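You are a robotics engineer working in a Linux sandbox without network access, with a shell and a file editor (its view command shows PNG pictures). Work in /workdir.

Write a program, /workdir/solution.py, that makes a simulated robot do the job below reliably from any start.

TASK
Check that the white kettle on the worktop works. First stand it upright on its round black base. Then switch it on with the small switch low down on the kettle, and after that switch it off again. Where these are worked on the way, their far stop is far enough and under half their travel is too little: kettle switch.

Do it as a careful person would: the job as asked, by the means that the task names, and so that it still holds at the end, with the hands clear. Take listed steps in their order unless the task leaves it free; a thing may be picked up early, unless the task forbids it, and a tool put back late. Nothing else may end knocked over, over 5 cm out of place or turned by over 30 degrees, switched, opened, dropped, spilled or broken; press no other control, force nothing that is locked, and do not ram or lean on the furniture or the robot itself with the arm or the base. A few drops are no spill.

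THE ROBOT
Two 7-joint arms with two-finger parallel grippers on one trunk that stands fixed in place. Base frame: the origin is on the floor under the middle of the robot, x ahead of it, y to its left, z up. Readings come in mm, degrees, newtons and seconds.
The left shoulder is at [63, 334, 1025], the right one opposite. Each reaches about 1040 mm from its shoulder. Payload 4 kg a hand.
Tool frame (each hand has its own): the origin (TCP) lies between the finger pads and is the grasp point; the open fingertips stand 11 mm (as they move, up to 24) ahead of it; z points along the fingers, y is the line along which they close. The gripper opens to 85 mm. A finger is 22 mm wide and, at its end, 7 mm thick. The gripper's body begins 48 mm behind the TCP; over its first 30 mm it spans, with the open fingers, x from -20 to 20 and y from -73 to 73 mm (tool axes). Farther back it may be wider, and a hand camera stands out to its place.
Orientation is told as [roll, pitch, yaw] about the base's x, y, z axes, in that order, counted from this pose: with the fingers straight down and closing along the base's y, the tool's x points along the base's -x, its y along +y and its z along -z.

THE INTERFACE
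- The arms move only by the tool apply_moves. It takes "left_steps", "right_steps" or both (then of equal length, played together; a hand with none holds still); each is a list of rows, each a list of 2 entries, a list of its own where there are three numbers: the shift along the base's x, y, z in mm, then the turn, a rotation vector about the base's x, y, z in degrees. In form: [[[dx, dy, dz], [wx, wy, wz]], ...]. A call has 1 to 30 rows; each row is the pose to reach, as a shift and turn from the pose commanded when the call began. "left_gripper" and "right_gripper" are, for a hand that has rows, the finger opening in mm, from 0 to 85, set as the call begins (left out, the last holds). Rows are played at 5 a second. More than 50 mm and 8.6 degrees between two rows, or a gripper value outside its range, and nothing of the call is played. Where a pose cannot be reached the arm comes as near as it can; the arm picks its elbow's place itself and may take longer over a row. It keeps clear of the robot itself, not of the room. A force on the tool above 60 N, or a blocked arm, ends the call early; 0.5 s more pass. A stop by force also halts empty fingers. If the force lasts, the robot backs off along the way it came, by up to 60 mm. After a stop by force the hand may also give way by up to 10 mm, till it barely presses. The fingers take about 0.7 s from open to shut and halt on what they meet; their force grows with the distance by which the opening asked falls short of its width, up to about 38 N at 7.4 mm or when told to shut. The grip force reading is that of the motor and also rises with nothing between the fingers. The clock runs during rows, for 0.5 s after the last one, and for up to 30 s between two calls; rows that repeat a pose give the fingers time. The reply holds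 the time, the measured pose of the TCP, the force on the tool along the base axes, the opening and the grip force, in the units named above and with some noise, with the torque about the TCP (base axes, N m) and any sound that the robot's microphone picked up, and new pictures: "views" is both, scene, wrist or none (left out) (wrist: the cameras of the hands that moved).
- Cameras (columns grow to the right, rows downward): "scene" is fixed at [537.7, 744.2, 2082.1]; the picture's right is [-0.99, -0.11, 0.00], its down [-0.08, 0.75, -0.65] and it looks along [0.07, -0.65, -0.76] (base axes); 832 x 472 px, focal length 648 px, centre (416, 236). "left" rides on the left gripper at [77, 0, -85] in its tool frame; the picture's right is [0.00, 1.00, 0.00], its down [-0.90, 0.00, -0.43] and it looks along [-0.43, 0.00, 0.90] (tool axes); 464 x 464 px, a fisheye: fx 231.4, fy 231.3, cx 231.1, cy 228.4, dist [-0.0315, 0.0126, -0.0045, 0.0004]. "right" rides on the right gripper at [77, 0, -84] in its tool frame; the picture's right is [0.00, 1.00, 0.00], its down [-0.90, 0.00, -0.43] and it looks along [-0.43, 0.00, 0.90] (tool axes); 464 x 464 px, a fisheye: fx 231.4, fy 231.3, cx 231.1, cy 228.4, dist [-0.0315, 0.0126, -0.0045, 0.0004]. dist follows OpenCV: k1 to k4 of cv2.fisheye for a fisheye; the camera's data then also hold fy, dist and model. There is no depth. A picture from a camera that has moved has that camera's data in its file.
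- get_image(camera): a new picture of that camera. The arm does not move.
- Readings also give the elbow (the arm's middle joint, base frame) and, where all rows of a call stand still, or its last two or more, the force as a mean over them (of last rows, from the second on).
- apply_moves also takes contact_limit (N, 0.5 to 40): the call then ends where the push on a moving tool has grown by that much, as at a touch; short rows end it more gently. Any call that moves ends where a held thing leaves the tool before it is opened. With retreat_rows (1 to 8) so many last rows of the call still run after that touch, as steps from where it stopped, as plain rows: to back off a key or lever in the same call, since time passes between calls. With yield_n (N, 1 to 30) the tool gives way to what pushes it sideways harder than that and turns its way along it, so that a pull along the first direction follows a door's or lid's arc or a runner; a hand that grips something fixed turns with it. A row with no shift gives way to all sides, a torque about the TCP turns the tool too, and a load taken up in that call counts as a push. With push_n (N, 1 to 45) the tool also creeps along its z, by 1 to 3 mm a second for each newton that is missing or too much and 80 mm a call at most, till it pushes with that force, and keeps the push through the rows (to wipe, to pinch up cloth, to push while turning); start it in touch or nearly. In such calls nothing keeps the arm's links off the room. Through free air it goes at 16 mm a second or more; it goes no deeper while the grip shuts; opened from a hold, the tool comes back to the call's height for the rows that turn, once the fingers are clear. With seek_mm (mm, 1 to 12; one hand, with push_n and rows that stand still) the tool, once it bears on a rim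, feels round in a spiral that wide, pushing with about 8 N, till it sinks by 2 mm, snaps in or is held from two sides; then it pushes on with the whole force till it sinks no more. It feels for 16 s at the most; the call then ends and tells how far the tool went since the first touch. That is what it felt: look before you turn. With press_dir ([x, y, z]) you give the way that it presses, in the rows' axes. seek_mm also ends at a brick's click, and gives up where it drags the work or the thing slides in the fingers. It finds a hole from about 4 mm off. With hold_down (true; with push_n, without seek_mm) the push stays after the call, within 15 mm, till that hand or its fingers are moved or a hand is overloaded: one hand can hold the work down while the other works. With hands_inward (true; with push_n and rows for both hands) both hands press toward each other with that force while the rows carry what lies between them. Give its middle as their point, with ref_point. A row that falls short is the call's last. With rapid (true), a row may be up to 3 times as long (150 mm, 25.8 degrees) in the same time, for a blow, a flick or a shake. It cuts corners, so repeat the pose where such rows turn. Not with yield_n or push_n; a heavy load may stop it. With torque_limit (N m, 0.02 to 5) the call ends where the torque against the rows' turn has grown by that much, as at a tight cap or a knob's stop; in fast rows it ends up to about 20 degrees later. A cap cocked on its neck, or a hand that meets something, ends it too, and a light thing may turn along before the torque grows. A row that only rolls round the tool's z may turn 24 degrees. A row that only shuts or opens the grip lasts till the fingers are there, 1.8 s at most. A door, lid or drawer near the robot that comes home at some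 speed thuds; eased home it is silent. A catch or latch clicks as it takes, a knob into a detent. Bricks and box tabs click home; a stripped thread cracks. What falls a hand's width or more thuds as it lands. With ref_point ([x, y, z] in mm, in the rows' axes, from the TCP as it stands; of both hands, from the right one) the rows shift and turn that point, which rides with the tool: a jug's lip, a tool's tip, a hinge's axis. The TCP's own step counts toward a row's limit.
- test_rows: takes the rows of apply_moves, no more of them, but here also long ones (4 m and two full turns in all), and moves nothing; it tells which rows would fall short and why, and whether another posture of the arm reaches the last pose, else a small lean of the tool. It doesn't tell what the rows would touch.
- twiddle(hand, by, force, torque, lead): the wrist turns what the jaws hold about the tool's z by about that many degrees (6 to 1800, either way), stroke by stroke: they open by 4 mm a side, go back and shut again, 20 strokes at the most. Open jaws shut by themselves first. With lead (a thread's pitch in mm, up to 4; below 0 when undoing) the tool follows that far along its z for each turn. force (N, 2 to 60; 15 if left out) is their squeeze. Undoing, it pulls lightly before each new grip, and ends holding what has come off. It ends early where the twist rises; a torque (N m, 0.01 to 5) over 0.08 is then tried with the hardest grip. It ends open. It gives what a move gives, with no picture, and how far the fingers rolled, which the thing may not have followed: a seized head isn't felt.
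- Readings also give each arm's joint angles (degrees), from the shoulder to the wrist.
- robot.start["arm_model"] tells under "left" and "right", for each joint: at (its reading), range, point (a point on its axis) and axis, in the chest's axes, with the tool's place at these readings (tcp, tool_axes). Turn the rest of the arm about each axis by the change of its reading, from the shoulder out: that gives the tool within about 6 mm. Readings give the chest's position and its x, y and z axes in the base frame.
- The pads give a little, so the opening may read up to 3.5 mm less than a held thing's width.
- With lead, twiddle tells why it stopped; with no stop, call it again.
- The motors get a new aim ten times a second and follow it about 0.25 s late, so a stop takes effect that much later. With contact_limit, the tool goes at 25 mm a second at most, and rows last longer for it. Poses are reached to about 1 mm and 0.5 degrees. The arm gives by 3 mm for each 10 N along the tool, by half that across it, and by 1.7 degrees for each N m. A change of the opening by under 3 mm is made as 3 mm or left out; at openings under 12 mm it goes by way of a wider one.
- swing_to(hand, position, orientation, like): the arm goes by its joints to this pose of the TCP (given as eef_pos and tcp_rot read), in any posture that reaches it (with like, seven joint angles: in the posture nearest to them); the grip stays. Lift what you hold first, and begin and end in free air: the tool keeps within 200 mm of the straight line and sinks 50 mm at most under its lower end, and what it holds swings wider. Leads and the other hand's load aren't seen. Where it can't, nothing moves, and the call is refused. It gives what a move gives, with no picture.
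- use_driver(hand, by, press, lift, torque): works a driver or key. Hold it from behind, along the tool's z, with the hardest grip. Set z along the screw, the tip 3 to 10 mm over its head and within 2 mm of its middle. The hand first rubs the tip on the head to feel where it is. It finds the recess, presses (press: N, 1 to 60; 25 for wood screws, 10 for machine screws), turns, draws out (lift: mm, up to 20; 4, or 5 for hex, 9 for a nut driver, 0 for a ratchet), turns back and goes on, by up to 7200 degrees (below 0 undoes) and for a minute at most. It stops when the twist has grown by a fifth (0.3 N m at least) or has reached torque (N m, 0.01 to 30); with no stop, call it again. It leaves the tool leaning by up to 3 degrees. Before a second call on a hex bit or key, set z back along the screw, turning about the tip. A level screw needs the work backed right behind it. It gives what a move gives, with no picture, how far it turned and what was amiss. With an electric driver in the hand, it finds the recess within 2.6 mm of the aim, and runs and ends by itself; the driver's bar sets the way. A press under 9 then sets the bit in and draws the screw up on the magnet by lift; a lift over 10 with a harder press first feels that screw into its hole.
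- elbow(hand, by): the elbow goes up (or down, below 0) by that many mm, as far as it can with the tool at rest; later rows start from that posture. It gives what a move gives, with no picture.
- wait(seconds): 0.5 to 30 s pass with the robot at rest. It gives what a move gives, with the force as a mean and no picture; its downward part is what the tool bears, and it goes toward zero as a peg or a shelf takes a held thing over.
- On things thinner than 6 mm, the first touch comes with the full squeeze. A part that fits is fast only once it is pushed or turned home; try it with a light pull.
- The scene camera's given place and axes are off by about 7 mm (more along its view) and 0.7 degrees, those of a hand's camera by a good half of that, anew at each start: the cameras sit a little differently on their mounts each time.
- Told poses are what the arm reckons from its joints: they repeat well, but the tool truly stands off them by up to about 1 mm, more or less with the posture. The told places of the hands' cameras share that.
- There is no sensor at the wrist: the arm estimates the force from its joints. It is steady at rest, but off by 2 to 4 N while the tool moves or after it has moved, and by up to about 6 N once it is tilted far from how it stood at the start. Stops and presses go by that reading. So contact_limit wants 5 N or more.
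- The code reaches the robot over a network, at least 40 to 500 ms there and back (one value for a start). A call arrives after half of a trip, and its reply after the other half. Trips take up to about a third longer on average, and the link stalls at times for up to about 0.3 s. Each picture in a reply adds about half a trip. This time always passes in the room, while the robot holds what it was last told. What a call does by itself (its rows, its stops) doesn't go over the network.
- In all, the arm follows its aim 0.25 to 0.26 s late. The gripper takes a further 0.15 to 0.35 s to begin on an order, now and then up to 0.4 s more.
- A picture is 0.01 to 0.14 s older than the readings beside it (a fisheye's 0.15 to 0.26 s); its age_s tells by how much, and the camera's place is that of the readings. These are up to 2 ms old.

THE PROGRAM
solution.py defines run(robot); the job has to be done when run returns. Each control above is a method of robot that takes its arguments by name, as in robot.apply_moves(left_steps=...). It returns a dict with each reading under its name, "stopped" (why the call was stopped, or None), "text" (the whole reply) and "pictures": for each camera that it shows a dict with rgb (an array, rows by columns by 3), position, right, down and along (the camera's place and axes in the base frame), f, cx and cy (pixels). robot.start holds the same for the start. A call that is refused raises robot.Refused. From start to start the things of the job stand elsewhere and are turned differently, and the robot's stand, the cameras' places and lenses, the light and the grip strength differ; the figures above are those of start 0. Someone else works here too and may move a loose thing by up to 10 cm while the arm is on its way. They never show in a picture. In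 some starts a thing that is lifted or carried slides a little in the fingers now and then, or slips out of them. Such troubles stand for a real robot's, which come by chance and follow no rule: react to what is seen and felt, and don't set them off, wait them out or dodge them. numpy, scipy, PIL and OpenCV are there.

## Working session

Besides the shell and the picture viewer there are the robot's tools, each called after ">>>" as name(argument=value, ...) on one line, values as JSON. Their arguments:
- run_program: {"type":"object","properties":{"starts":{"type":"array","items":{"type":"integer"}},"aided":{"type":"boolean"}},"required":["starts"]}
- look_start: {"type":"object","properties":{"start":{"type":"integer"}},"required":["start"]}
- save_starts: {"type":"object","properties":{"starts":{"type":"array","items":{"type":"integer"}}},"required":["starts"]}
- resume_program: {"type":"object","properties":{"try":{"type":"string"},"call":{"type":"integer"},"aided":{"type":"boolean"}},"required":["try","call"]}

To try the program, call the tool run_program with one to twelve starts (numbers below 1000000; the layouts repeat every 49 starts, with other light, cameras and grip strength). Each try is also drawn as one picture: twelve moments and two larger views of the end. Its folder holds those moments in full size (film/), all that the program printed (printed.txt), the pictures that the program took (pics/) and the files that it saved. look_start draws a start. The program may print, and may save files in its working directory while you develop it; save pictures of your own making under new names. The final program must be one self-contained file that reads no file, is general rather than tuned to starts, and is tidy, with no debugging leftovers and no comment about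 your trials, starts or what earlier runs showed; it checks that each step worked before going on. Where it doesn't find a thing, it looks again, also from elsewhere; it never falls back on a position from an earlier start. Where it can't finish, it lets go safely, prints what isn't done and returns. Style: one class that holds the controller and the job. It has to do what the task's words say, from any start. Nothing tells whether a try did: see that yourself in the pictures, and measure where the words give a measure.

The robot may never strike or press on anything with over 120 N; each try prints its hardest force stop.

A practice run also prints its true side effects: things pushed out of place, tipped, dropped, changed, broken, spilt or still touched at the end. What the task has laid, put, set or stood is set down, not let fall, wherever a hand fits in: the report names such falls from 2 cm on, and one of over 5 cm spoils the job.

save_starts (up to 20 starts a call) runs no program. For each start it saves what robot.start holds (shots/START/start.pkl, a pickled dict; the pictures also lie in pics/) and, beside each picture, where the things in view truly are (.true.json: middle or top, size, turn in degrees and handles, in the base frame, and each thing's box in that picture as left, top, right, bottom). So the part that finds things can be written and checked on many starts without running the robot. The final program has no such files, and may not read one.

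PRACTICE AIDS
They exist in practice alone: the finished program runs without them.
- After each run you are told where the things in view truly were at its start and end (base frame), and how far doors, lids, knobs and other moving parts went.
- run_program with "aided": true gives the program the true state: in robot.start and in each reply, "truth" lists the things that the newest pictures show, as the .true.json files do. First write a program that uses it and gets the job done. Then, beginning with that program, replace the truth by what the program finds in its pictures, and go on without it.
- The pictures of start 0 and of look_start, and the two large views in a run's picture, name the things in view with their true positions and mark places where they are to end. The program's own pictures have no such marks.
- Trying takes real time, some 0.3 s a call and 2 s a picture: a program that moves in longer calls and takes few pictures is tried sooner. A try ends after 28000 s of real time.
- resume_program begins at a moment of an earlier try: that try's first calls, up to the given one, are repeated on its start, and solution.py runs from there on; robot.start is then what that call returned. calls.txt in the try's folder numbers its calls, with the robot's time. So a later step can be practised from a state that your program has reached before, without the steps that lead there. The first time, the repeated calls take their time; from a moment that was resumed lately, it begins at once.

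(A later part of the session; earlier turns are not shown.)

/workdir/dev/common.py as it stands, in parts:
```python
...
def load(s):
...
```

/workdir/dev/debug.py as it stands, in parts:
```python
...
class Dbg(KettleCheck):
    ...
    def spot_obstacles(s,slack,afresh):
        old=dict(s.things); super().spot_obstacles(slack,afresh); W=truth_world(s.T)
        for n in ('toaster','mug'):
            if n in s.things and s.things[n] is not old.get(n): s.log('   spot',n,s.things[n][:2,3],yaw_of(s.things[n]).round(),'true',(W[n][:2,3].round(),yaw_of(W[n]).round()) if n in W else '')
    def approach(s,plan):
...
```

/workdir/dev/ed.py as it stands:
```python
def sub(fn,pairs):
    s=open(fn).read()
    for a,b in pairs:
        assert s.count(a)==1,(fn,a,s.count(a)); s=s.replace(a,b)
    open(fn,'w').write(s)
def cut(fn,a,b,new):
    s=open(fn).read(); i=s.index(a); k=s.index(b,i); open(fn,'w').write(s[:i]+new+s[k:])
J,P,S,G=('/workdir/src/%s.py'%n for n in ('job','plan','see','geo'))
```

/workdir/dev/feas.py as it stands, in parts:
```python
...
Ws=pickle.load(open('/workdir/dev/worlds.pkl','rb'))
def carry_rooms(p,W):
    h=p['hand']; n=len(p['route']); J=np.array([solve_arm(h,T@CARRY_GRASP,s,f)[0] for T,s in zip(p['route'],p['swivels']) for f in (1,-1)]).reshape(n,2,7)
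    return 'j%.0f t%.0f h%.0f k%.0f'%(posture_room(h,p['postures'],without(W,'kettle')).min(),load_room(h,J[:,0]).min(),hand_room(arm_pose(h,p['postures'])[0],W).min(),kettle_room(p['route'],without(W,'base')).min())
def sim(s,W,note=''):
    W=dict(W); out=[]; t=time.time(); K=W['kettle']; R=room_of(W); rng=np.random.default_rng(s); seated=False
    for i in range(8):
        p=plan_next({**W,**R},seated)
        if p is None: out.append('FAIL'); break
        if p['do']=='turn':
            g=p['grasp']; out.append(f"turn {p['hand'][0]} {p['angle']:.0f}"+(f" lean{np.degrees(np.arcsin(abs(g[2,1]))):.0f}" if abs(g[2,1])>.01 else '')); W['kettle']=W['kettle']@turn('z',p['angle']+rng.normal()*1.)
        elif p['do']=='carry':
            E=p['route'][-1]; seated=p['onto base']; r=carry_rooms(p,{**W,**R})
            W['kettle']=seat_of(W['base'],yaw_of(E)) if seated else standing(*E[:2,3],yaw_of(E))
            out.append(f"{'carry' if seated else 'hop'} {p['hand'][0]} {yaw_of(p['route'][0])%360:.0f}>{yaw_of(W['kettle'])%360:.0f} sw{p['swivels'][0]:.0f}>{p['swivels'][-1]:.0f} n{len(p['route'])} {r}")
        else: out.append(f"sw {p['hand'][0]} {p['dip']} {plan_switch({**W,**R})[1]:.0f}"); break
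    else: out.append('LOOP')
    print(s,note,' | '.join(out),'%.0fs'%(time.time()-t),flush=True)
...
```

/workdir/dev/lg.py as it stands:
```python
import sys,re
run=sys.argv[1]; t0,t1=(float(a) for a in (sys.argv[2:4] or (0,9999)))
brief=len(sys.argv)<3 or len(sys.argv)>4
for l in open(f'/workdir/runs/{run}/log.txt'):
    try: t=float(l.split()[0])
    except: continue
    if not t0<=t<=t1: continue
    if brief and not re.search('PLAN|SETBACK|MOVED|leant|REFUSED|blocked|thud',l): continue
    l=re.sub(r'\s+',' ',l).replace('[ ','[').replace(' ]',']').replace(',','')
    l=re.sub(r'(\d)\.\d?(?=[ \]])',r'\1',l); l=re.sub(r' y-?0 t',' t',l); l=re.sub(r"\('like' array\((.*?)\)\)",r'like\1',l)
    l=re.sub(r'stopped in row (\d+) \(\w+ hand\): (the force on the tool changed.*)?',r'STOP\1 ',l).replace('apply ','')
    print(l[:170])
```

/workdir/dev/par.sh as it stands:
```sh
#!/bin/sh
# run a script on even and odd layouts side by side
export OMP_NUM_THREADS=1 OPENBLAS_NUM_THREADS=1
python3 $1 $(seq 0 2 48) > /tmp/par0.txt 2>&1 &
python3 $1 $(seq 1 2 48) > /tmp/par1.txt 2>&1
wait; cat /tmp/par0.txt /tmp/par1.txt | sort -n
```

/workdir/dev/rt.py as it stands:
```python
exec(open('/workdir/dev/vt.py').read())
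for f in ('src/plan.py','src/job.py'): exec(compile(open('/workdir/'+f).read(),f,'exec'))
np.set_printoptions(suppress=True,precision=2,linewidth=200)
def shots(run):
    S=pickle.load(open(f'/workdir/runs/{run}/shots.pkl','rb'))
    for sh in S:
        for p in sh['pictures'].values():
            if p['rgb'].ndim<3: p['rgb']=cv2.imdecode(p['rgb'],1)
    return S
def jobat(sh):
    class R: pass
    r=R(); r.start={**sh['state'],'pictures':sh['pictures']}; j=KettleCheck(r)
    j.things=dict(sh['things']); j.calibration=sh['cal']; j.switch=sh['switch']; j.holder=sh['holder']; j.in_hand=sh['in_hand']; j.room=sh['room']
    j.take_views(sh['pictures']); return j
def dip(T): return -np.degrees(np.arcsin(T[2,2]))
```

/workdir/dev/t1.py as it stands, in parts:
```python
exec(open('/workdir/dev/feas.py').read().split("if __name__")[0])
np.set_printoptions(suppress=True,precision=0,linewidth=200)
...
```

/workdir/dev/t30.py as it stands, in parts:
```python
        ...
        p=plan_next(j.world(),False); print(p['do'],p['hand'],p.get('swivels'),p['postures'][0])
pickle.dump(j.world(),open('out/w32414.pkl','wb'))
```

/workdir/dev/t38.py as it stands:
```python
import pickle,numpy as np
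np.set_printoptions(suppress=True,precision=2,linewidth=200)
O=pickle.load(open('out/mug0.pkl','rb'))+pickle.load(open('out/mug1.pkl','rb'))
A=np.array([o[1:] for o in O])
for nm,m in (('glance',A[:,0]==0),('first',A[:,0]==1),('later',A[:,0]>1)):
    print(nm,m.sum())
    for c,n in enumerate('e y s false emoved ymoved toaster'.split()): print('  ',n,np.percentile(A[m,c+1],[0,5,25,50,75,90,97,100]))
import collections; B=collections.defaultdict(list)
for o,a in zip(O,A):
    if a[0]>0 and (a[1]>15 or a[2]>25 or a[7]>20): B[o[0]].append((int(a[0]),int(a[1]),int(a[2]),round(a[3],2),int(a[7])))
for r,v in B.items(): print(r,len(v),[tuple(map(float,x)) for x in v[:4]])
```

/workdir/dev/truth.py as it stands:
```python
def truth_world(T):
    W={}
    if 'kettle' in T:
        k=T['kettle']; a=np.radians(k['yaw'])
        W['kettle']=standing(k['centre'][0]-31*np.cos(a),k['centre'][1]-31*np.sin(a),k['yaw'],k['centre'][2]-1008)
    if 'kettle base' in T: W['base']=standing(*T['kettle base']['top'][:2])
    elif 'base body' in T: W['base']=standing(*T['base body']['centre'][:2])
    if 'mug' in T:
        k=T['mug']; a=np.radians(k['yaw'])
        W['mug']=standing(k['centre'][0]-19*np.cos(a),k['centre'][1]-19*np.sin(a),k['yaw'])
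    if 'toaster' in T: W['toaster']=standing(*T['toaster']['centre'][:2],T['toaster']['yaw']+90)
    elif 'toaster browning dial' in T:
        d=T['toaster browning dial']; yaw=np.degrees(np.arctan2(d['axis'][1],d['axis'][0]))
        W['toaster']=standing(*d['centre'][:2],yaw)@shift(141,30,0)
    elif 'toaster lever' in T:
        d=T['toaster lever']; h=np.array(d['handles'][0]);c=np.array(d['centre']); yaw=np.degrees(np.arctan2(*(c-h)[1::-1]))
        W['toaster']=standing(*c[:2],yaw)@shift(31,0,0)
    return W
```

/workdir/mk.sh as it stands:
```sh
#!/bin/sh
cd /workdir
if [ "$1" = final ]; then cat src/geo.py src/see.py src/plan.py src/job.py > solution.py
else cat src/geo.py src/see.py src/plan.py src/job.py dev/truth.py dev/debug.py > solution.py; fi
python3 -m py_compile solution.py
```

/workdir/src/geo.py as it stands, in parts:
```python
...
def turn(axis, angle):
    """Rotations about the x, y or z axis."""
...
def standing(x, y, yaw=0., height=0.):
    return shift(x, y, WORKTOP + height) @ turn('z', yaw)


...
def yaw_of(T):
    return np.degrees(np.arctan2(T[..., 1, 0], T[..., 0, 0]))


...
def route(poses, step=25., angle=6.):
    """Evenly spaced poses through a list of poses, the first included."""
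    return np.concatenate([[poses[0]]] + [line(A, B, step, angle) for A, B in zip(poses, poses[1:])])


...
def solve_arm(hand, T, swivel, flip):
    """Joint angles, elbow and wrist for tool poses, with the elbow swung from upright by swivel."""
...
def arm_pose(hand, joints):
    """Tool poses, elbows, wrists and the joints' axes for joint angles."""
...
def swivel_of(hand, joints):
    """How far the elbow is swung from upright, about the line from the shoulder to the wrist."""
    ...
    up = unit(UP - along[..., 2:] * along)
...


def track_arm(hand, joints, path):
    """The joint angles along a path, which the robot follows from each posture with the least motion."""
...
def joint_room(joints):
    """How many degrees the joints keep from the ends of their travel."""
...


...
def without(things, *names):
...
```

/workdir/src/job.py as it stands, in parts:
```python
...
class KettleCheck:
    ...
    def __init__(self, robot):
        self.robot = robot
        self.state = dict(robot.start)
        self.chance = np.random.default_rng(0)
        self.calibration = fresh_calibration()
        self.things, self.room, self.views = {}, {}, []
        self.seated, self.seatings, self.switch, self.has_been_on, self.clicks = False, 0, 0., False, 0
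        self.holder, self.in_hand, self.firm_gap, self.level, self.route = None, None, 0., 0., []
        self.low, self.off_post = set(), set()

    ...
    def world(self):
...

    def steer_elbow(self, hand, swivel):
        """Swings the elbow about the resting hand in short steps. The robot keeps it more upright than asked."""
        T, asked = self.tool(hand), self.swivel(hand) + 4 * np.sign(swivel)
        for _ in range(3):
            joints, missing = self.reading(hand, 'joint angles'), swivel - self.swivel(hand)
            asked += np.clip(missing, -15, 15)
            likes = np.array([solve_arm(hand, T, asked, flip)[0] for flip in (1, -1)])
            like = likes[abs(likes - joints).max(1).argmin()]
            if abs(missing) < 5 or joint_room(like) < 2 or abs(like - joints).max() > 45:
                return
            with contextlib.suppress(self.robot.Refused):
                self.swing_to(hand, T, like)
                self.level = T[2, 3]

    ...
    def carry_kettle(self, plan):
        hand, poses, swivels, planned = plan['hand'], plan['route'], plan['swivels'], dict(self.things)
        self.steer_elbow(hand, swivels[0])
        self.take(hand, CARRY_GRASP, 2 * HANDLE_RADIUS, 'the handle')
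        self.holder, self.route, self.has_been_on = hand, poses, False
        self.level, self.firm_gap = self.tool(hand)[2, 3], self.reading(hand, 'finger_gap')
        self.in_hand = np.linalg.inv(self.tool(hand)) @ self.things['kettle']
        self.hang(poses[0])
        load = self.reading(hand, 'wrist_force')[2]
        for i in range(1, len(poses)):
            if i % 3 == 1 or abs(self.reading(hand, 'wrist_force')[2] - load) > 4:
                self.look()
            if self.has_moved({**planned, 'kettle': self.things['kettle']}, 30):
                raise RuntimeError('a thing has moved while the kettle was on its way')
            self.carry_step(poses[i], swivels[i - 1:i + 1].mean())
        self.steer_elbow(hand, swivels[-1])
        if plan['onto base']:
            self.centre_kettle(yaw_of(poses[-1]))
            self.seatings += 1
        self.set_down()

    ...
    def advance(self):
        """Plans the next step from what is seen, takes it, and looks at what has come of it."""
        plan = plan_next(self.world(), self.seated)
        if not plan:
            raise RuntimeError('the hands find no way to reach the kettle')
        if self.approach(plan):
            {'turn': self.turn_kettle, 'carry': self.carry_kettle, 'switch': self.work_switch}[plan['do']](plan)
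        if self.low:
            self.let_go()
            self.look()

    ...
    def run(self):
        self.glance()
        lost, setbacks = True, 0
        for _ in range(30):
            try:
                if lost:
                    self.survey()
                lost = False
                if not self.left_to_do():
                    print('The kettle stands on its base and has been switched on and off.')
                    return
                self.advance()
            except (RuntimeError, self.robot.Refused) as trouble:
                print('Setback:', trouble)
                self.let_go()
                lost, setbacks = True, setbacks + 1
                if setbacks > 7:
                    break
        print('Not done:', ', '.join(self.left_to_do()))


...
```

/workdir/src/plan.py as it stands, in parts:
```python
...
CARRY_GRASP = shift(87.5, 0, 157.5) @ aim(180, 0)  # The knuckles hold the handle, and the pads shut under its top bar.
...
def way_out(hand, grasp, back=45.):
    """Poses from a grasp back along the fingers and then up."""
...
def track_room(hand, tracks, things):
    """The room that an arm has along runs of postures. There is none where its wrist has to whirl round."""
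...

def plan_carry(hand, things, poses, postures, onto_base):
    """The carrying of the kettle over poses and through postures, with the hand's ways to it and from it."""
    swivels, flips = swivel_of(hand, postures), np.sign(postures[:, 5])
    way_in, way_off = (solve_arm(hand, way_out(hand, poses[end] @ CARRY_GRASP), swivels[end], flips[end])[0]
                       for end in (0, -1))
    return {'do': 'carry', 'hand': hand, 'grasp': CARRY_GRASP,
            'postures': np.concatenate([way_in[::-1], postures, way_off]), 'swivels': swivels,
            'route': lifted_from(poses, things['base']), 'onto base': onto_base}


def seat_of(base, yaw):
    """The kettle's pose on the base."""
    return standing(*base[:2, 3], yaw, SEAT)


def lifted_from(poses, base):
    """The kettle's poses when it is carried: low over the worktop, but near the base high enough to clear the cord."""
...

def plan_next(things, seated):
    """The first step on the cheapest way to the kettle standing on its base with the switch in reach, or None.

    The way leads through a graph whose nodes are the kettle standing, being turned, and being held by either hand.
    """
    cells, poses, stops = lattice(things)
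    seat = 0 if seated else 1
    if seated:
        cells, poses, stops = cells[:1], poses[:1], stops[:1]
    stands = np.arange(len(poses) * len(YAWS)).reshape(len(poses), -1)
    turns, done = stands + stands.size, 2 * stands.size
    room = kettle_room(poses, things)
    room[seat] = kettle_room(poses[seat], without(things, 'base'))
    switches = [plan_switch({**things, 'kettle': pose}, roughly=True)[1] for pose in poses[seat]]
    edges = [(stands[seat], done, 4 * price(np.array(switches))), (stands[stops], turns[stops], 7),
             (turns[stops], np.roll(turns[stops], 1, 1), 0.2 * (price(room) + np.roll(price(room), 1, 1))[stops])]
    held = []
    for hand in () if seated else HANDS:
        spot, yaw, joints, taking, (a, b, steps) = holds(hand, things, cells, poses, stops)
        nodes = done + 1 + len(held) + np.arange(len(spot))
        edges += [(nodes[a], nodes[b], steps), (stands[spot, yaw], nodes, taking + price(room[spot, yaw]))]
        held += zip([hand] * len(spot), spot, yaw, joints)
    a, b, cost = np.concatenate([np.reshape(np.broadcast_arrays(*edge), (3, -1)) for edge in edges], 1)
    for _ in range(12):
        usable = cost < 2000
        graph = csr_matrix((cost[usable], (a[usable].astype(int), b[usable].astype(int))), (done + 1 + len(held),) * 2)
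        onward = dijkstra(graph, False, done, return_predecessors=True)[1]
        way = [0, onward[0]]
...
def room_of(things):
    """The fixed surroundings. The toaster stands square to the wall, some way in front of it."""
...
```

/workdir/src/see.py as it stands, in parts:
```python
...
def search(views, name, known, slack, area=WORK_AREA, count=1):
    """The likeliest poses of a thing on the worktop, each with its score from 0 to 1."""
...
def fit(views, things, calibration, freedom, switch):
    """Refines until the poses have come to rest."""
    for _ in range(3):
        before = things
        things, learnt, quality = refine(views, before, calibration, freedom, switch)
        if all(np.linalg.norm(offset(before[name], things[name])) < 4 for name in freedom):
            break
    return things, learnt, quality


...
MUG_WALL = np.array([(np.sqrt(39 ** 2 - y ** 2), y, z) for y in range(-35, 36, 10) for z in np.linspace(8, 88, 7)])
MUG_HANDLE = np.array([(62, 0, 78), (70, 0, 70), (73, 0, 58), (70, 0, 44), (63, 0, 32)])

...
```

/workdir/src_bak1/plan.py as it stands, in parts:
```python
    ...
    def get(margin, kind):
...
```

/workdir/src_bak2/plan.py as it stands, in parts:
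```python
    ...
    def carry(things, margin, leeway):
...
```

```bash
cd /workdir && python3 - <<'E'
exec(open('/workdir/dev/ed.py').read())
sub(S,[("[(62, 0, 78), (70, 0, 70), (73, 0, 58), (70, 0, 44), (63, 0, 32)]","[(52, 0, 80), (62, 0, 78), (70, 0, 70), (73, 0, 58), (70, 0, 44), (63, 0, 32), (53, 0, 22)]")])
E
export OMP_NUM_THREADS=1 OPENBLAS_NUM_THREADS=1; python3 dev/t37.py 0 & python3 dev/t37.py 1; wait; python3 dev/t38.py | tail -14
cat > dev/t39.py <<'E'
exec(open('/workdir/dev/feas.py').read().split("def carry_rooms")[0])
np.set_printoptions(suppress=True,precision=0,linewidth=200)
pc=plan_carry; G={}
def plan_carry(hand,things,poses,postures,onto):
    G['a']=(hand,things,poses,postures); return pc(hand,things,poses,postures,onto)
def rep(s,p):
    hand,things,poses,postures=G['a']; way=way_out(hand,poses[0]@CARRY_GRASP); T=without(things,'kettle')
    down=track_arm(hand,p['postures'][:1],way[::-1])[0]
    up=track_arm(hand,postures[:1],way)[0]; back=track_arm(hand,up[-1:],way[::-1])[0]
    off=track_arm(hand,postures[-1:],way_out(hand,poses[-1]@CARRY_GRASP))[0]
    sw=lambda q:float(swivel_of(hand,q))
    print(s,hand[0],'want %.0f f%d | const: ends %.0f f%d room %.0f | tracked: top %.0f ends %.0f f%d room %.0f | off %.0f room %.0f'%(sw(postures[0]),np.sign(postures[0,5]),sw(down[-1]),np.sign(down[-1,5]),track_room(hand,down,T),sw(up[-1]),sw(back[-1]),np.sign(back[-1,5]),track_room(hand,up,T),sw(off[-1]),track_room(hand,off,T)),flush=True)
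for s in map(int,sys.argv[1:]):
    W=dict(Ws[s]); R=room_of(W)
    for i in range(5):
        p=plan_next({**W,**R},False)
        if p['do']=='turn': W['kettle']=W['kettle']@turn('z',p['angle'])
        else:
            rep(s,p); E=p['route'][-1]
            if p['onto base']: break
            W['kettle']=standing(*E[:2,3],yaw_of(E))
if s==48: rep(99,plan_next(pickle.load(open('out/w32414.pkl','rb')),False))
E
time dev/par.sh dev/t39.py
```

```text
   toaster [ 0.79  1.39  2.    3.02  4.41  5.11  8.08 17.72]
later 1478
   e [  0.81   1.92   2.83   4.52   6.27   8.04  10.77 306.99]
   y [  0.   1.   2.   4.   5.   7.  12. 172.]
   s [0. 0. 0. 0. 0. 0. 0. 0.]
   false [0. 0. 0. 0. 0. 0. 0. 0.]
   emoved [ 0.32  1.34  3.11  4.86  7.61 30.49 75.97 99.3 ]
   ymoved [  0.    0.    0.    0.    0.   10.   66.9 180. ]
   toaster [ 1.    1.41  2.24  2.83  4.24  5.1  10.   17.72]
013_start8 12 [(1.0, 999.0, 999.0, 0.05, 17.0), (2.0, 28.0, 164.0, 0.0, 17.0), (3.0, 28.0, 164.0, 0.0, 17.0), (4.0, 28.0, 164.0, 0.0, 17.0)]
022_start43 4 [(1.0, 5.0, 151.0, 0.29, 10.0), (2.0, 5.0, 151.0, 0.0, 10.0), (3.0, 5.0, 151.0, 0.0, 10.0), (8.0, 5.0, 161.0, 0.0, 10.0)]
033_start185 5 [(13.0, 7.0, 75.0, 0.0, 5.0), (14.0, 7.0, 75.0, 0.0, 5.0), (15.0, 7.0, 75.0, 0.0, 5.0), (16.0, 7.0, 75.0, 0.0, 5.0)]
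038_start1019 5 [(19.0, 4.0, 79.0, 0.0, 2.0), (20.0, 4.0, 79.0, 0.0, 2.0), (21.0, 4.0, 79.0, 0.0, 2.0), (22.0, 4.0, 79.0, 0.0, 2.0)]
024_start76 10 [(25.0, 306.0, 172.0, 0.0, 4.0), (26.0, 306.0, 172.0, 0.0, 4.0), (27.0, 306.0, 172.0, 0.0, 4.0), (28.0, 306.0, 172.0, 0.0, 4.0)]
0 l want -20 f-1 | const: ends -22 f-1 room 12 | tracked: top -19 ends -20 f-1 room 14 | off 38 room 40
1 l want 0 f-1 | const: ends 1 f-1 room 17 | tracked: top -1 ends -0 f-1 room 19 | off -1 room 43
2 l want -40 f-1 | const: ends -47 f-1 room 18 | tracked: top -31 ends -40 f-1 room 21 | off -27 room 10
3 l want -20 f-1 | const: ends -36 f-1 room 9 | tracked: top -7 ends -21 f-1 room 9 | off 37 room 32
4 l want -40 f-1 | const: ends -46 f-1 room 22 | tracked: top -32 ends -40 f-1 room 25 | off -34 room 29
5 l want 0 f1 | const: ends 1 f1 room 25 | tracked: top -1 ends -0 f1 room 24 | off 45 room 50
6 r want -10 f-1 | const: ends -12 f-1 room 10 | tracked: top -9 ends -10 f-1 room 11 | off -20 room 31
7 l want -30 f-1 | const: ends -34 f-1 room 10 | tracked: top -26 ends -30 f-1 room 13 | off -46 room 39
8 r want 0 f-1 | const: ends -1 f-1 room 28 | tracked: top 1 ends -0 f-1 room 27 | off 1 room 48
9 l want -20 f-1 | const: ends -30 f-1 room 11 | tracked: top -12 ends -21 f-1 room 18 | off -15 room 38
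10 r want -20 f-1 | const: ends -16 f-1 room 9 | tracked: top -24 ends -20 f-1 room 9 | off -31 room 53
11 l want 30 f-1 | const: ends 41 f-1 room 11 | tracked: top 17 ends 31 f-1 room 17 | off 57 room 16
12 l want -0 f-1 | const: ends 2 f-1 room 33 | tracked: top -1 ends 0 f-1 room 31 | off 30 room 59
13 l want 0 f-1 | const: ends 1 f-1 room 17 | tracked: top -1 ends -0 f-1 room 19 | off 24 room 61
14 l want 30 f-1 | const: ends 33 f-1 room -3 | tracked: top 28 ends 30 f-1 room 5 | off 23 room 41
15 l want 0 f-1 | const: ends 1 f-1 room 28 | tracked: top -1 ends 0 f-1 room 27 | off -0 room 45
16 l want -10 f-1 | const: ends -18 f-1 room 15 | tracked: top -6 ends -11 f-1 room 22 | off -6 room 31
17 r want 80 f-1 | const: ends 101 f-1 room 14 | tracked: top 65 ends 82 f-1 room 14 | off 58 room 28
18 l want 10 f-1 | const: ends 14 f-1 room 2 | tracked: top 7 ends 10 f-1 room 22 | off 16 room 55
19 l want 50 f-1 | const: ends 54 f-1 room 11 | tracked: top 44 ends 50 f-1 room 12 | off 40 room 16
20 l want -20 f-1 | const: ends -27 f-1 room 8 | tracked: top -15 ends -21 f-1 room 10 | off -14 room 38
21 l want 40 f-1 | const: ends 43 f-1 room 12 | tracked: top 37 ends 40 f-1 room 13 | off 57 room 32
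22 l want -30 f-1 | const: ends -40 f-1 room 13 | tracked: top -18 ends -31 f-1 room 19 | off -22 room 39
23 r want 80 f-1 | const: ends 74 f1 room 9 | tracked: top 78 ends 81 f-1 room 9 | off 56 room 27
24 l want -40 f-1 | const: ends -45 f-1 room 19 | tracked: top -34 ends -40 f-1 room 21 | off -36 room 29
25 l want 30 f-1 | const: ends 38 f-1 room 10 | tracked: top 22 ends 31 f-1 room 15 | off 68 room 51
26 l want 20 f1 | const: ends 23 f1 room 29 | tracked: top 18 ends 20 f1 room 35 | off 15 room 27
27 l want -10 f-1 | const: ends -11 f-1 room 15 | tracked: top -9 ends -10 f-1 room 13 | off 8 room 45
28 l want 20 f-1 | const: ends 24 f-1 room 7 | tracked: top 17 ends 20 f-1 room 19 | off 24 room 57
29 l want -0 f-1 | const: ends 1 f-1 room 26 | tracked: top -1 ends 0 f-1 room 25 | off 31 room 62
30 l want -50 f-1 | const: ends -65 f-1 room 24 | tracked: top -35 ends -51 f-1 room 24 | off -45 room 38
31 l want -10 f-1 | const: ends -13 f-1 room 6 | tracked: top -8 ends -11 f-1 room 5 | off -7 room 23
32 r want -30 f-1 | const: ends -41 f-1 room 1 | tracked: top -8 ends -32 f-1 room 9 | off -51 room 49
33 l want -0 f1 | const: ends 2 f1 room 21 | tracked: top -1 ends 0 f1 room 21 | off 39 room 33
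34 r want -20 f-1 | const: ends -35 f-1 room -1 | tracked: top -9 ends -21 f-1 room 11 | off -60 room 43
35 l want 30 f-1 | const: ends 41 f-1 room 2 | tracked: top 0 ends 33 f-1 room 6 | off 49 room 43
36 r want 10 f-1 | const: ends 13 f-1 room 17 | tracked: top 8 ends 10 f-1 room 19 | off 29 room 43
37 l want 0 f-1 | const: ends 2 f-1 room 41 | tracked: top -1 ends 0 f-1 room 39 | off -0 room 37
38 l want -10 f-1 | const: ends -13 f-1 room 14 | tracked: top -8 ends -10 f-1 room 17 | off 26 room 58
39 l want 10 f-1 | const: ends 18 f-1 room 6 | tracked: top 6 ends 11 f-1 room 13 | off 44 room 25
40 l want -30 f-1 | const: ends -42 f-1 room 6 | tracked: top -4 ends -32 f-1 room 8 | off -23 room 35
41 l want 0 f-1 | const: ends -0 f-1 room 17 | tracked: top 0 ends -0 f-1 room 17 | off -1 room 44
42 l want -10 f-1 | const: ends -12 f-1 room 8 | tracked: top -9 ends -10 f-1 room 9 | off 36 room 58
43 l want -80 f1 | const: ends -83 f1 room 44 | tracked: top -76 ends -80 f1 room 44 | off -66 room 45
44 l want 20 f-1 | const: ends 35 f-1 room -4 | tracked: top 9 ends 21 f-1 room 9 | off 40 room 24
45 l want -20 f-1 | const: ends -34 f-1 room 7 | tracked: top -9 ends -21 f-1 room 17 | off -14 room 36
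46 r want 80 f1 | const: ends 84 f1 room 39 | tracked: top 76 ends 80 f1 room 40 | off 68 room 9
47 l want -20 f-1 | const: ends -32 f-1 room -1 | tracked: top -12 ends -21 f-1 room 9 | off -28 room 12
48 l want -50 f-1 | const: ends -56 f-1 room 17 | tracked: top -39 ends -50 f-1 room 17 | off -51 room 56
99 l want -80 f-1 | const: ends -105 f-1 room 9 | tracked: top -64 ends -82 f-1 room 32 | off -56 room 43
real	1m44.329s
user	3m3.597s
sys	0m6.303s
```

```bash
cd /workdir && cat > dev/t40.py <<'E'
exec(open('/workdir/dev/feas.py').read().split("def carry_rooms")[0])
import glob,re
np.set_printoptions(suppress=True,precision=0,linewidth=200)
R=[]
for f in sorted(glob.glob('runs/0[34]*/log.txt')):
    L=open(f).read().split('\n')
    for i,l in enumerate(L):
        m=re.search(r'PLAN (\w+) carry.*?\[(.*?)\] \[(.*)\]',l)
        if not m: continue
        hand=m[1]; want=int(m[3].split(',')[0]); q=None; Q=[]
        for k in L[i+1:]:
            if 'PLAN' in k or 'SETBACK' in k or len(Q)==2: break
            mm=re.search(r'(?:apply|swing) '+hand[0]+r' .*? q \[(.*?)\]',k)
            if mm: q=np.array(mm[1].split(),float)
            if 'LOOK' in k: Q.append(q)
        if len(Q)<2 or Q[0] is None: continue
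        way=route([arm_pose(hand,x)[0] for x in Q],30); e=track_arm(hand,Q[0][None],way)[0][-1]
        sg=1 if hand=='left' else -1
        R.append((want*sg,*(round(float(swivel_of(hand,x)*sg)) for x in (Q[0],Q[1],e)),int(Q[0][5]),int(Q[1][5]),int(e[5])))
for r in sorted(R):
    if abs(r[0])>=20: print('want %d top %d real %d model %d | j6 %d > %d model %d'%r)
E
python3 dev/t40.py; python3 dev/lg.py 032_start23 0 400 | grep -A14 'PLAN right carry' | head -40
```

```text
want -80 top -79 real -102 model -104 | j6 -8 > -34 model -34
want -80 top -56 real -7 model -46 | j6 18 > 81 model 45
want -50 top -49 real -63 model -65 | j6 -25 > -54 model -53
want -50 top -47 real -53 model -54 | j6 -62 > -92 model -92
want -40 top -42 real -47 model -49 | j6 -74 > -102 model -102
want -40 top -39 real -41 model -40 | j6 91 > 82 model 82
want -40 top -36 real -42 model -43 | j6 -74 > -98 model -98
want -40 top -36 real -42 model -42 | j6 -75 > -95 model -95
want -40 top -36 real -41 model -42 | j6 -75 > -96 model -96
want -40 top -35 real -41 model -42 | j6 -70 > -92 model -92
want -30 top -32 real -40 model -42 | j6 -78 > -104 model -104
want -30 top -32 real -40 model -41 | j6 -78 > -104 model -104
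want -30 top -31 real -33 model -44 | j6 -75 > -106 model -112
want -30 top -31 real -33 model -43 | j6 -76 > -106 model -112
want -30 top -28 real -28 model -33 | j6 -92 > -102 model -105
want -20 top -23 real -25 model -36 | j6 -83 > -102 model -110
want -20 top -22 real -30 model -37 | j6 -74 > -103 model -108
want -20 top -20 real -15 model -31 | j6 -100 > -102 model -117
want -20 top -19 real -26 model -29 | j6 -81 > -102 model -104
want -20 top -19 real -23 model -23 | j6 -91 > -80 model -79
want -20 top -19 real -20 model -27 | j6 -94 > -102 model -107
want -20 top -19 real -19 model -22 | j6 -99 > -102 model -104
want 20 top 16 real 19 model 36 | j6 -89 > -102 model -117
want 20 top 17 real 19 model 19 | j6 -83 > -79 model -79
want 20 top 17 real 19 model 35 | j6 -90 > -102 model -116
want 20 top 17 real 21 model 20 | j6 -78 > -74 model -74
want 30 top 24 real 37 model 39 | j6 -73 > -104 model -104
want 30 top 27 real 30 model 29 | j6 -106 > -93 model -93
want 30 top 27 real 32 model 32 | j6 -66 > -62 model -61
want 30 top 28 real 28 model 41 | j6 -82 > -106 model -115
want 30 top 28 real 32 model 37 | j6 -85 > -102 model -105
want 30 top 28 real 32 model 38 | j6 -85 > -102 model -105
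want 40 top 35 real 38 model 39 | j6 -75 > -68 model -67
want 40 top 36 real 38 model 39 | j6 -74 > -68 model -67
want 40 top 36 real 47 model 45 | j6 -74 > -103 model -102
want 40 top 36 real 47 model 45 | j6 -74 > -103 model -102
want 40 top 37 real 41 model 45 | j6 -76 > -106 model -108
want 40 top 37 real 44 model 44 | j6 -78 > -100 model -99
want 40 top 37 real 45 model 43 | j6 -78 > -100 model -99
want 50 top 47 real 52 model 51 | j6 -84 > -103 model -102
want 70 top 68 real 85 model 86 | j6 -9 > -22 model -21
 58 PLAN right carry to -155 n16 True [-82 55 -121 120 -89 -6 135] [80 80 80 80 80 80 80 80 80 80 80 80 80 80 80 80] 
 65 swing r 0 [614 -113 1217] F [-0 -1 -3] g 49 q [-54 39 -77 102 -67 25 108] s44 
 68 swing r 0 [529 -215 1290] F [-0 1 -2] g 49 q [-90 40 -106 118 -90 18 131] s56 like[-82 55 -121 120 -89 -6 135] 
 68 LOOK6 k q0.91 [624 -123 910] y-135 t0 err[1 -0 0 -0] ; b q0.74 [990 -77 911] t0 err[-0 -1 1 0] tt0 0.1s 
 78 r 9 [530 -215 1069] F [0 -0 -3] g 49 q [-32 33 -12 139 -113 81 175] s7 
 78 LOOK7 k q0.86 [623 -122 910] y-135 t0 err[0 0 0 -0] ; b q0.79 [989 -77 911] t0 err[-0 -1 1 0] tt0 0.1s 
 81 r 3 [561 -184 1068] F [-1 -0 -2] g 49 q [-26 34 -14 135 -120 77 175] s8 
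 83 r 3 [561 -185 1068] F [-1 -0 -2] g 22 q [-26 34 -14 135 -120 77 174] s8 
 84 r 2 [563 -188 1078] F [-1 0 -16] g 22 q [-26 29 -14 134 -119 71 168] s7 t-10 
 84 SETBACK RuntimeError: the kettle did not get where it was sent 
 85 r 1 [562 -182 1069] F [-0 -0 -15] g 22 q [-25 34 -15 135 -121 76 174] s8 t-15 
 88 r 8 [562 -180 1067] F [-0 -0 -13] g 22 q [-17 36 -4 136 -121 86 174] s2 
 90 r 3 [560 -182 1071] F [-0 -0 -2] g 50 q [-17 37 -4 136 -121 88 175] s2 
 93 r 4 [529 -212 1068] F [0 -0 -2] g 50 q [-16 37 8 140 -113 97 176] s-5 
 93 LOOK8 k q0.88 [625 -117 910] y-137 t0 err[0 0 0 0] ; b q0.79 [989 -77 911] t0 err[-0 -1 1 0] tt0 0.2s 
--
 112 PLAN right carry to -157 n16 True [-81 54 -122 121 -69 -10 113] [80 80 80 80 80 80 80 80 80 80 80 80 80 80 80 80] 
 120 swing r 0 [705 -190 1253] F [-1 -2 -1] g 85 q [-37 17 -54 94 -10 6 79] s18 
 122 swing r 0 [682 -177 1388] F [-0 -0 -3] g 85 q [-50 26 -80 104 -2 -34 96] s33 
 126 swing r 0 [529 -208 1290] F [0 -1 -2] g 85 q [-79 55 -118 120 -62 -8 108] s78 like[-81 54 -122 121 -69 -10 113] 
 126 LOOK10 k q0.93 [625 -118 910] y-137 t0 err[1 -0 0 0] ; b q0.79 [990 -77 910] t0 err[0 -1 0 0] tt0 0.1s 
 136 r 9 [529 -208 1069] F [-0 -0 -3] g 50 q [-65 95 -103 140 -26 -34 113] s103 
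 136 LOOK11 k q0.88 [625 -117 910] y-137 t0 err[0 0 0 0] ; b q0.79 [989 -77 910] t0 err[-0 -1 0 0] tt0 0.1s 
 139 swing r 0 [529 -208 1069] F [1 -0 -3] g 50 q [-67 86 -95 140 -6 -30 90] s90 
 141 swing r 0 [529 -208 1069] F [0 -0 -3] g 50 q [-68 79 -89 140 11 -29 71] s81 
 143 r 3 [562 -177 1068] F [-0 -0 -1] g 50 q [-60 78 -87 136 10 -34 70] s79 
 145 r 3 [561 -177 1068] F [-0 -1 -0] g 22 q [-60 78 -87 136 10 -33 70] s79 
 147 r 2 [563 -178 1092] F [0 -1 -16] g 22 q [-61 73 -90 135 6 -31 67] s77 t122 
 147 LOOK12 k q0.78 [625 -119 933] y-137 t0 err[0 -0 0 0] ; b q0.77 [989 -76 910] t0 err[-0 -0 0 0] tt1 0.1s 
 149 r 2 [585 -174 1092] F [1 0 -15] g 22 q [-58 76 -89 131 9 -30 68] s79 t120 
 150 r 2 [611 -173 1090] F [-0 -1 -16] g 22 q [-57 75 -88 126 9 -27 67] s78 t116 
```

```bash
cd /workdir && python3 - <<'E'
exec(open('/workdir/dev/ed.py').read())
cut(P,'def plan_carry','def seat_of','''def plan_carry(hand, things, poses, postures, onto_base):
    """The carrying of the kettle over poses and through postures, with the hand's ways to it and from it.

    A nearly straight wrist may bend either way, so the hand comes down with the elbow upright enough to avoid that.
    """
    swivels, flips = swivel_of(hand, postures), np.sign(postures[:, 5])
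    choices = np.linspace(swivels[0], 0, 9)[:, None, None]
    ways = solve_arm(hand, way_out(hand, poses[0] @ CARRY_GRASP)[None, ::-1], choices, flips[0])[0]
    way_in = ways[np.minimum(abs(ways[..., 5]), 5 * joint_room(ways)).min(1, initial=20).argmax()]
    way_off = solve_arm(hand, way_out(hand, poses[-1] @ CARRY_GRASP), swivels[-1], flips[-1])[0]
    return {'do': 'carry', 'hand': hand, 'grasp': CARRY_GRASP, 'postures': np.concatenate([way_in, postures, way_off]),
            'swivels': swivels, 'route': lifted_from(poses, things['base']), 'onto base': onto_base}


''')
sub(P,[("def plan_next(things, seated):","def plan_next(things, seated, tried):"),
("""being turned, and being held by either hand.
""","""being turned, and being held by either hand.
    Holds (hand, swivel) that have been tried before cost more.
"""),
("""        nodes = done + 1 + len(held)""","""        taking += 12 * sum(abs(swivel_of(hand, joints) - swivel) < 15 for holder, swivel in tried if holder == hand)
        nodes = done + 1 + len(held)""")])
sub(J,[("plan_next(self.world(), self.seated)","plan_next(self.world(), self.seated, self.tried)"),
("self.low, self.off_post = set(), set()","self.low, self.off_post, self.tried = set(), set(), []"),
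("""        self.steer_elbow(hand, swivels[0])
""","""        self.tried.append((hand, swivels[0]))
        self.steer_elbow(hand, swivels[0], 7)
"""),
("def steer_elbow(self, hand, swivel):","def steer_elbow(self, hand, swivel, steps=3):"),
("""        for _ in range(3):
            joints, missing""","""        for _ in range(steps):
            joints, missing"""),
("for _ in range(30):","for _ in range(40):"),("setbacks > 7","setbacks > 11")])
E
sed -i 's/plan_next({\*\*W,\*\*R},seated)/plan_next({**W,**R},seated,[])/' dev/feas.py
sed -i 's/,False))/,False,[]))/; s/plan_next({\*\*W,\*\*R},False)/plan_next({**W,**R},False,[])/' dev/t39.py
python3 - <<'E'
exec(open('/workdir/dev/ed.py').read())
cut('/workdir/dev/t39.py',"    print(s,hand","for s in map","""    walk=solve_arm(hand,way[3][None],np.linspace(sw(down[-4]),sw(postures[0]),8)[:,None],np.sign(down[-4,5]))[0]
    if abs(sw(p['postures'][0])-sw(postures[0]))>1 or abs(down[:,5]).min()<20: print(s,hand[0],'want %.0f f%d | top %.0f ends %.0f f%d room %.0f j6 %.0f walk room %.0f'%(sw(postures[0]),np.sign(postures[0,5]),sw(p['postures'][0]),sw(down[-1]),np.sign(down[-1,5]),track_room(hand,down,T),abs(down[:,5]).min(),track_room(hand,walk,T)),flush=True)
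""")
E
dev/par.sh dev/t39.py
```

```text
23 r want 80 f-1 | top 50 ends 49 f-1 room 9 j6 24 walk room 9
99 l want -80 f-1 | top -30 ends -33 f-1 room 27 j6 28 walk room 33
```

```bash
cd /workdir && ./mk.sh && python3 - <<'E'
exec(open('/workdir/dev/ed.py').read())
sub('/workdir/dev/debug.py',[("if n in s.things and s.things[n] is not old.get(n):","if n in s.things and (n not in old or not np.allclose(s.things[n],old[n])):")])
E
./mk.sh; cat dev/sum.py
```

```text
import sys,glob,re,os
for d in sorted(glob.glob(f'/workdir/runs/{sys.argv[1]}_*'),key=lambda d:int(d.split('start')[1])):
    out=[]; n=int(d.split('start')[1]); ref=0; last=''
    for l in open(d+'/log.txt'):
        w=l.split(); 
        if len(w)<2: continue
        t=w[0].split('.')[0]
        if w[1]=='PLAN': out.append(f"{t} {w[2][0]} {w[3]}"+(' '+w[4] if w[3]=='turn' else ''))
        elif w[1]=='SETBACK': out.append(t+' !'+' '.join(w[3:]))
        elif w[1]=='MOVED': out.append(t+' MOVED')
        elif w[1]=='REFUSED': ref+=1
        elif w[1].startswith('LOOK'): last=l
        elif 'leant' in l: out.append(t+' '+re.search(r'\w+ leant.*?N',l).group(0))
        elif 'thud' in l: out.append(t+' thud')
        elif 'blocked' in l: out.append(t+' blocked')
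    m=re.findall(r'[kb] q[\d.]+ \[(.*?)\] y\S+ t([\d.]+)',last); e=''
    if len(m)==2:
        k,b=([float(v) for v in x[0].split()] for x in m); e=f"off{((k[0]-b[0])**2+(k[1]-b[1])**2)**.5:.0f} z{k[2]-926:.0f} t{m[0][1]}"
    p=open(d+'/printed.txt').read().strip().split('\n')[-1][:40] if os.path.exists(d+'/printed.txt') else ''
    print(f"{n}({n%49})",' | '.join(out),f'ref{ref}' if ref else '',e,'DONE' if p.startswith('The kettle stands') else p)
```

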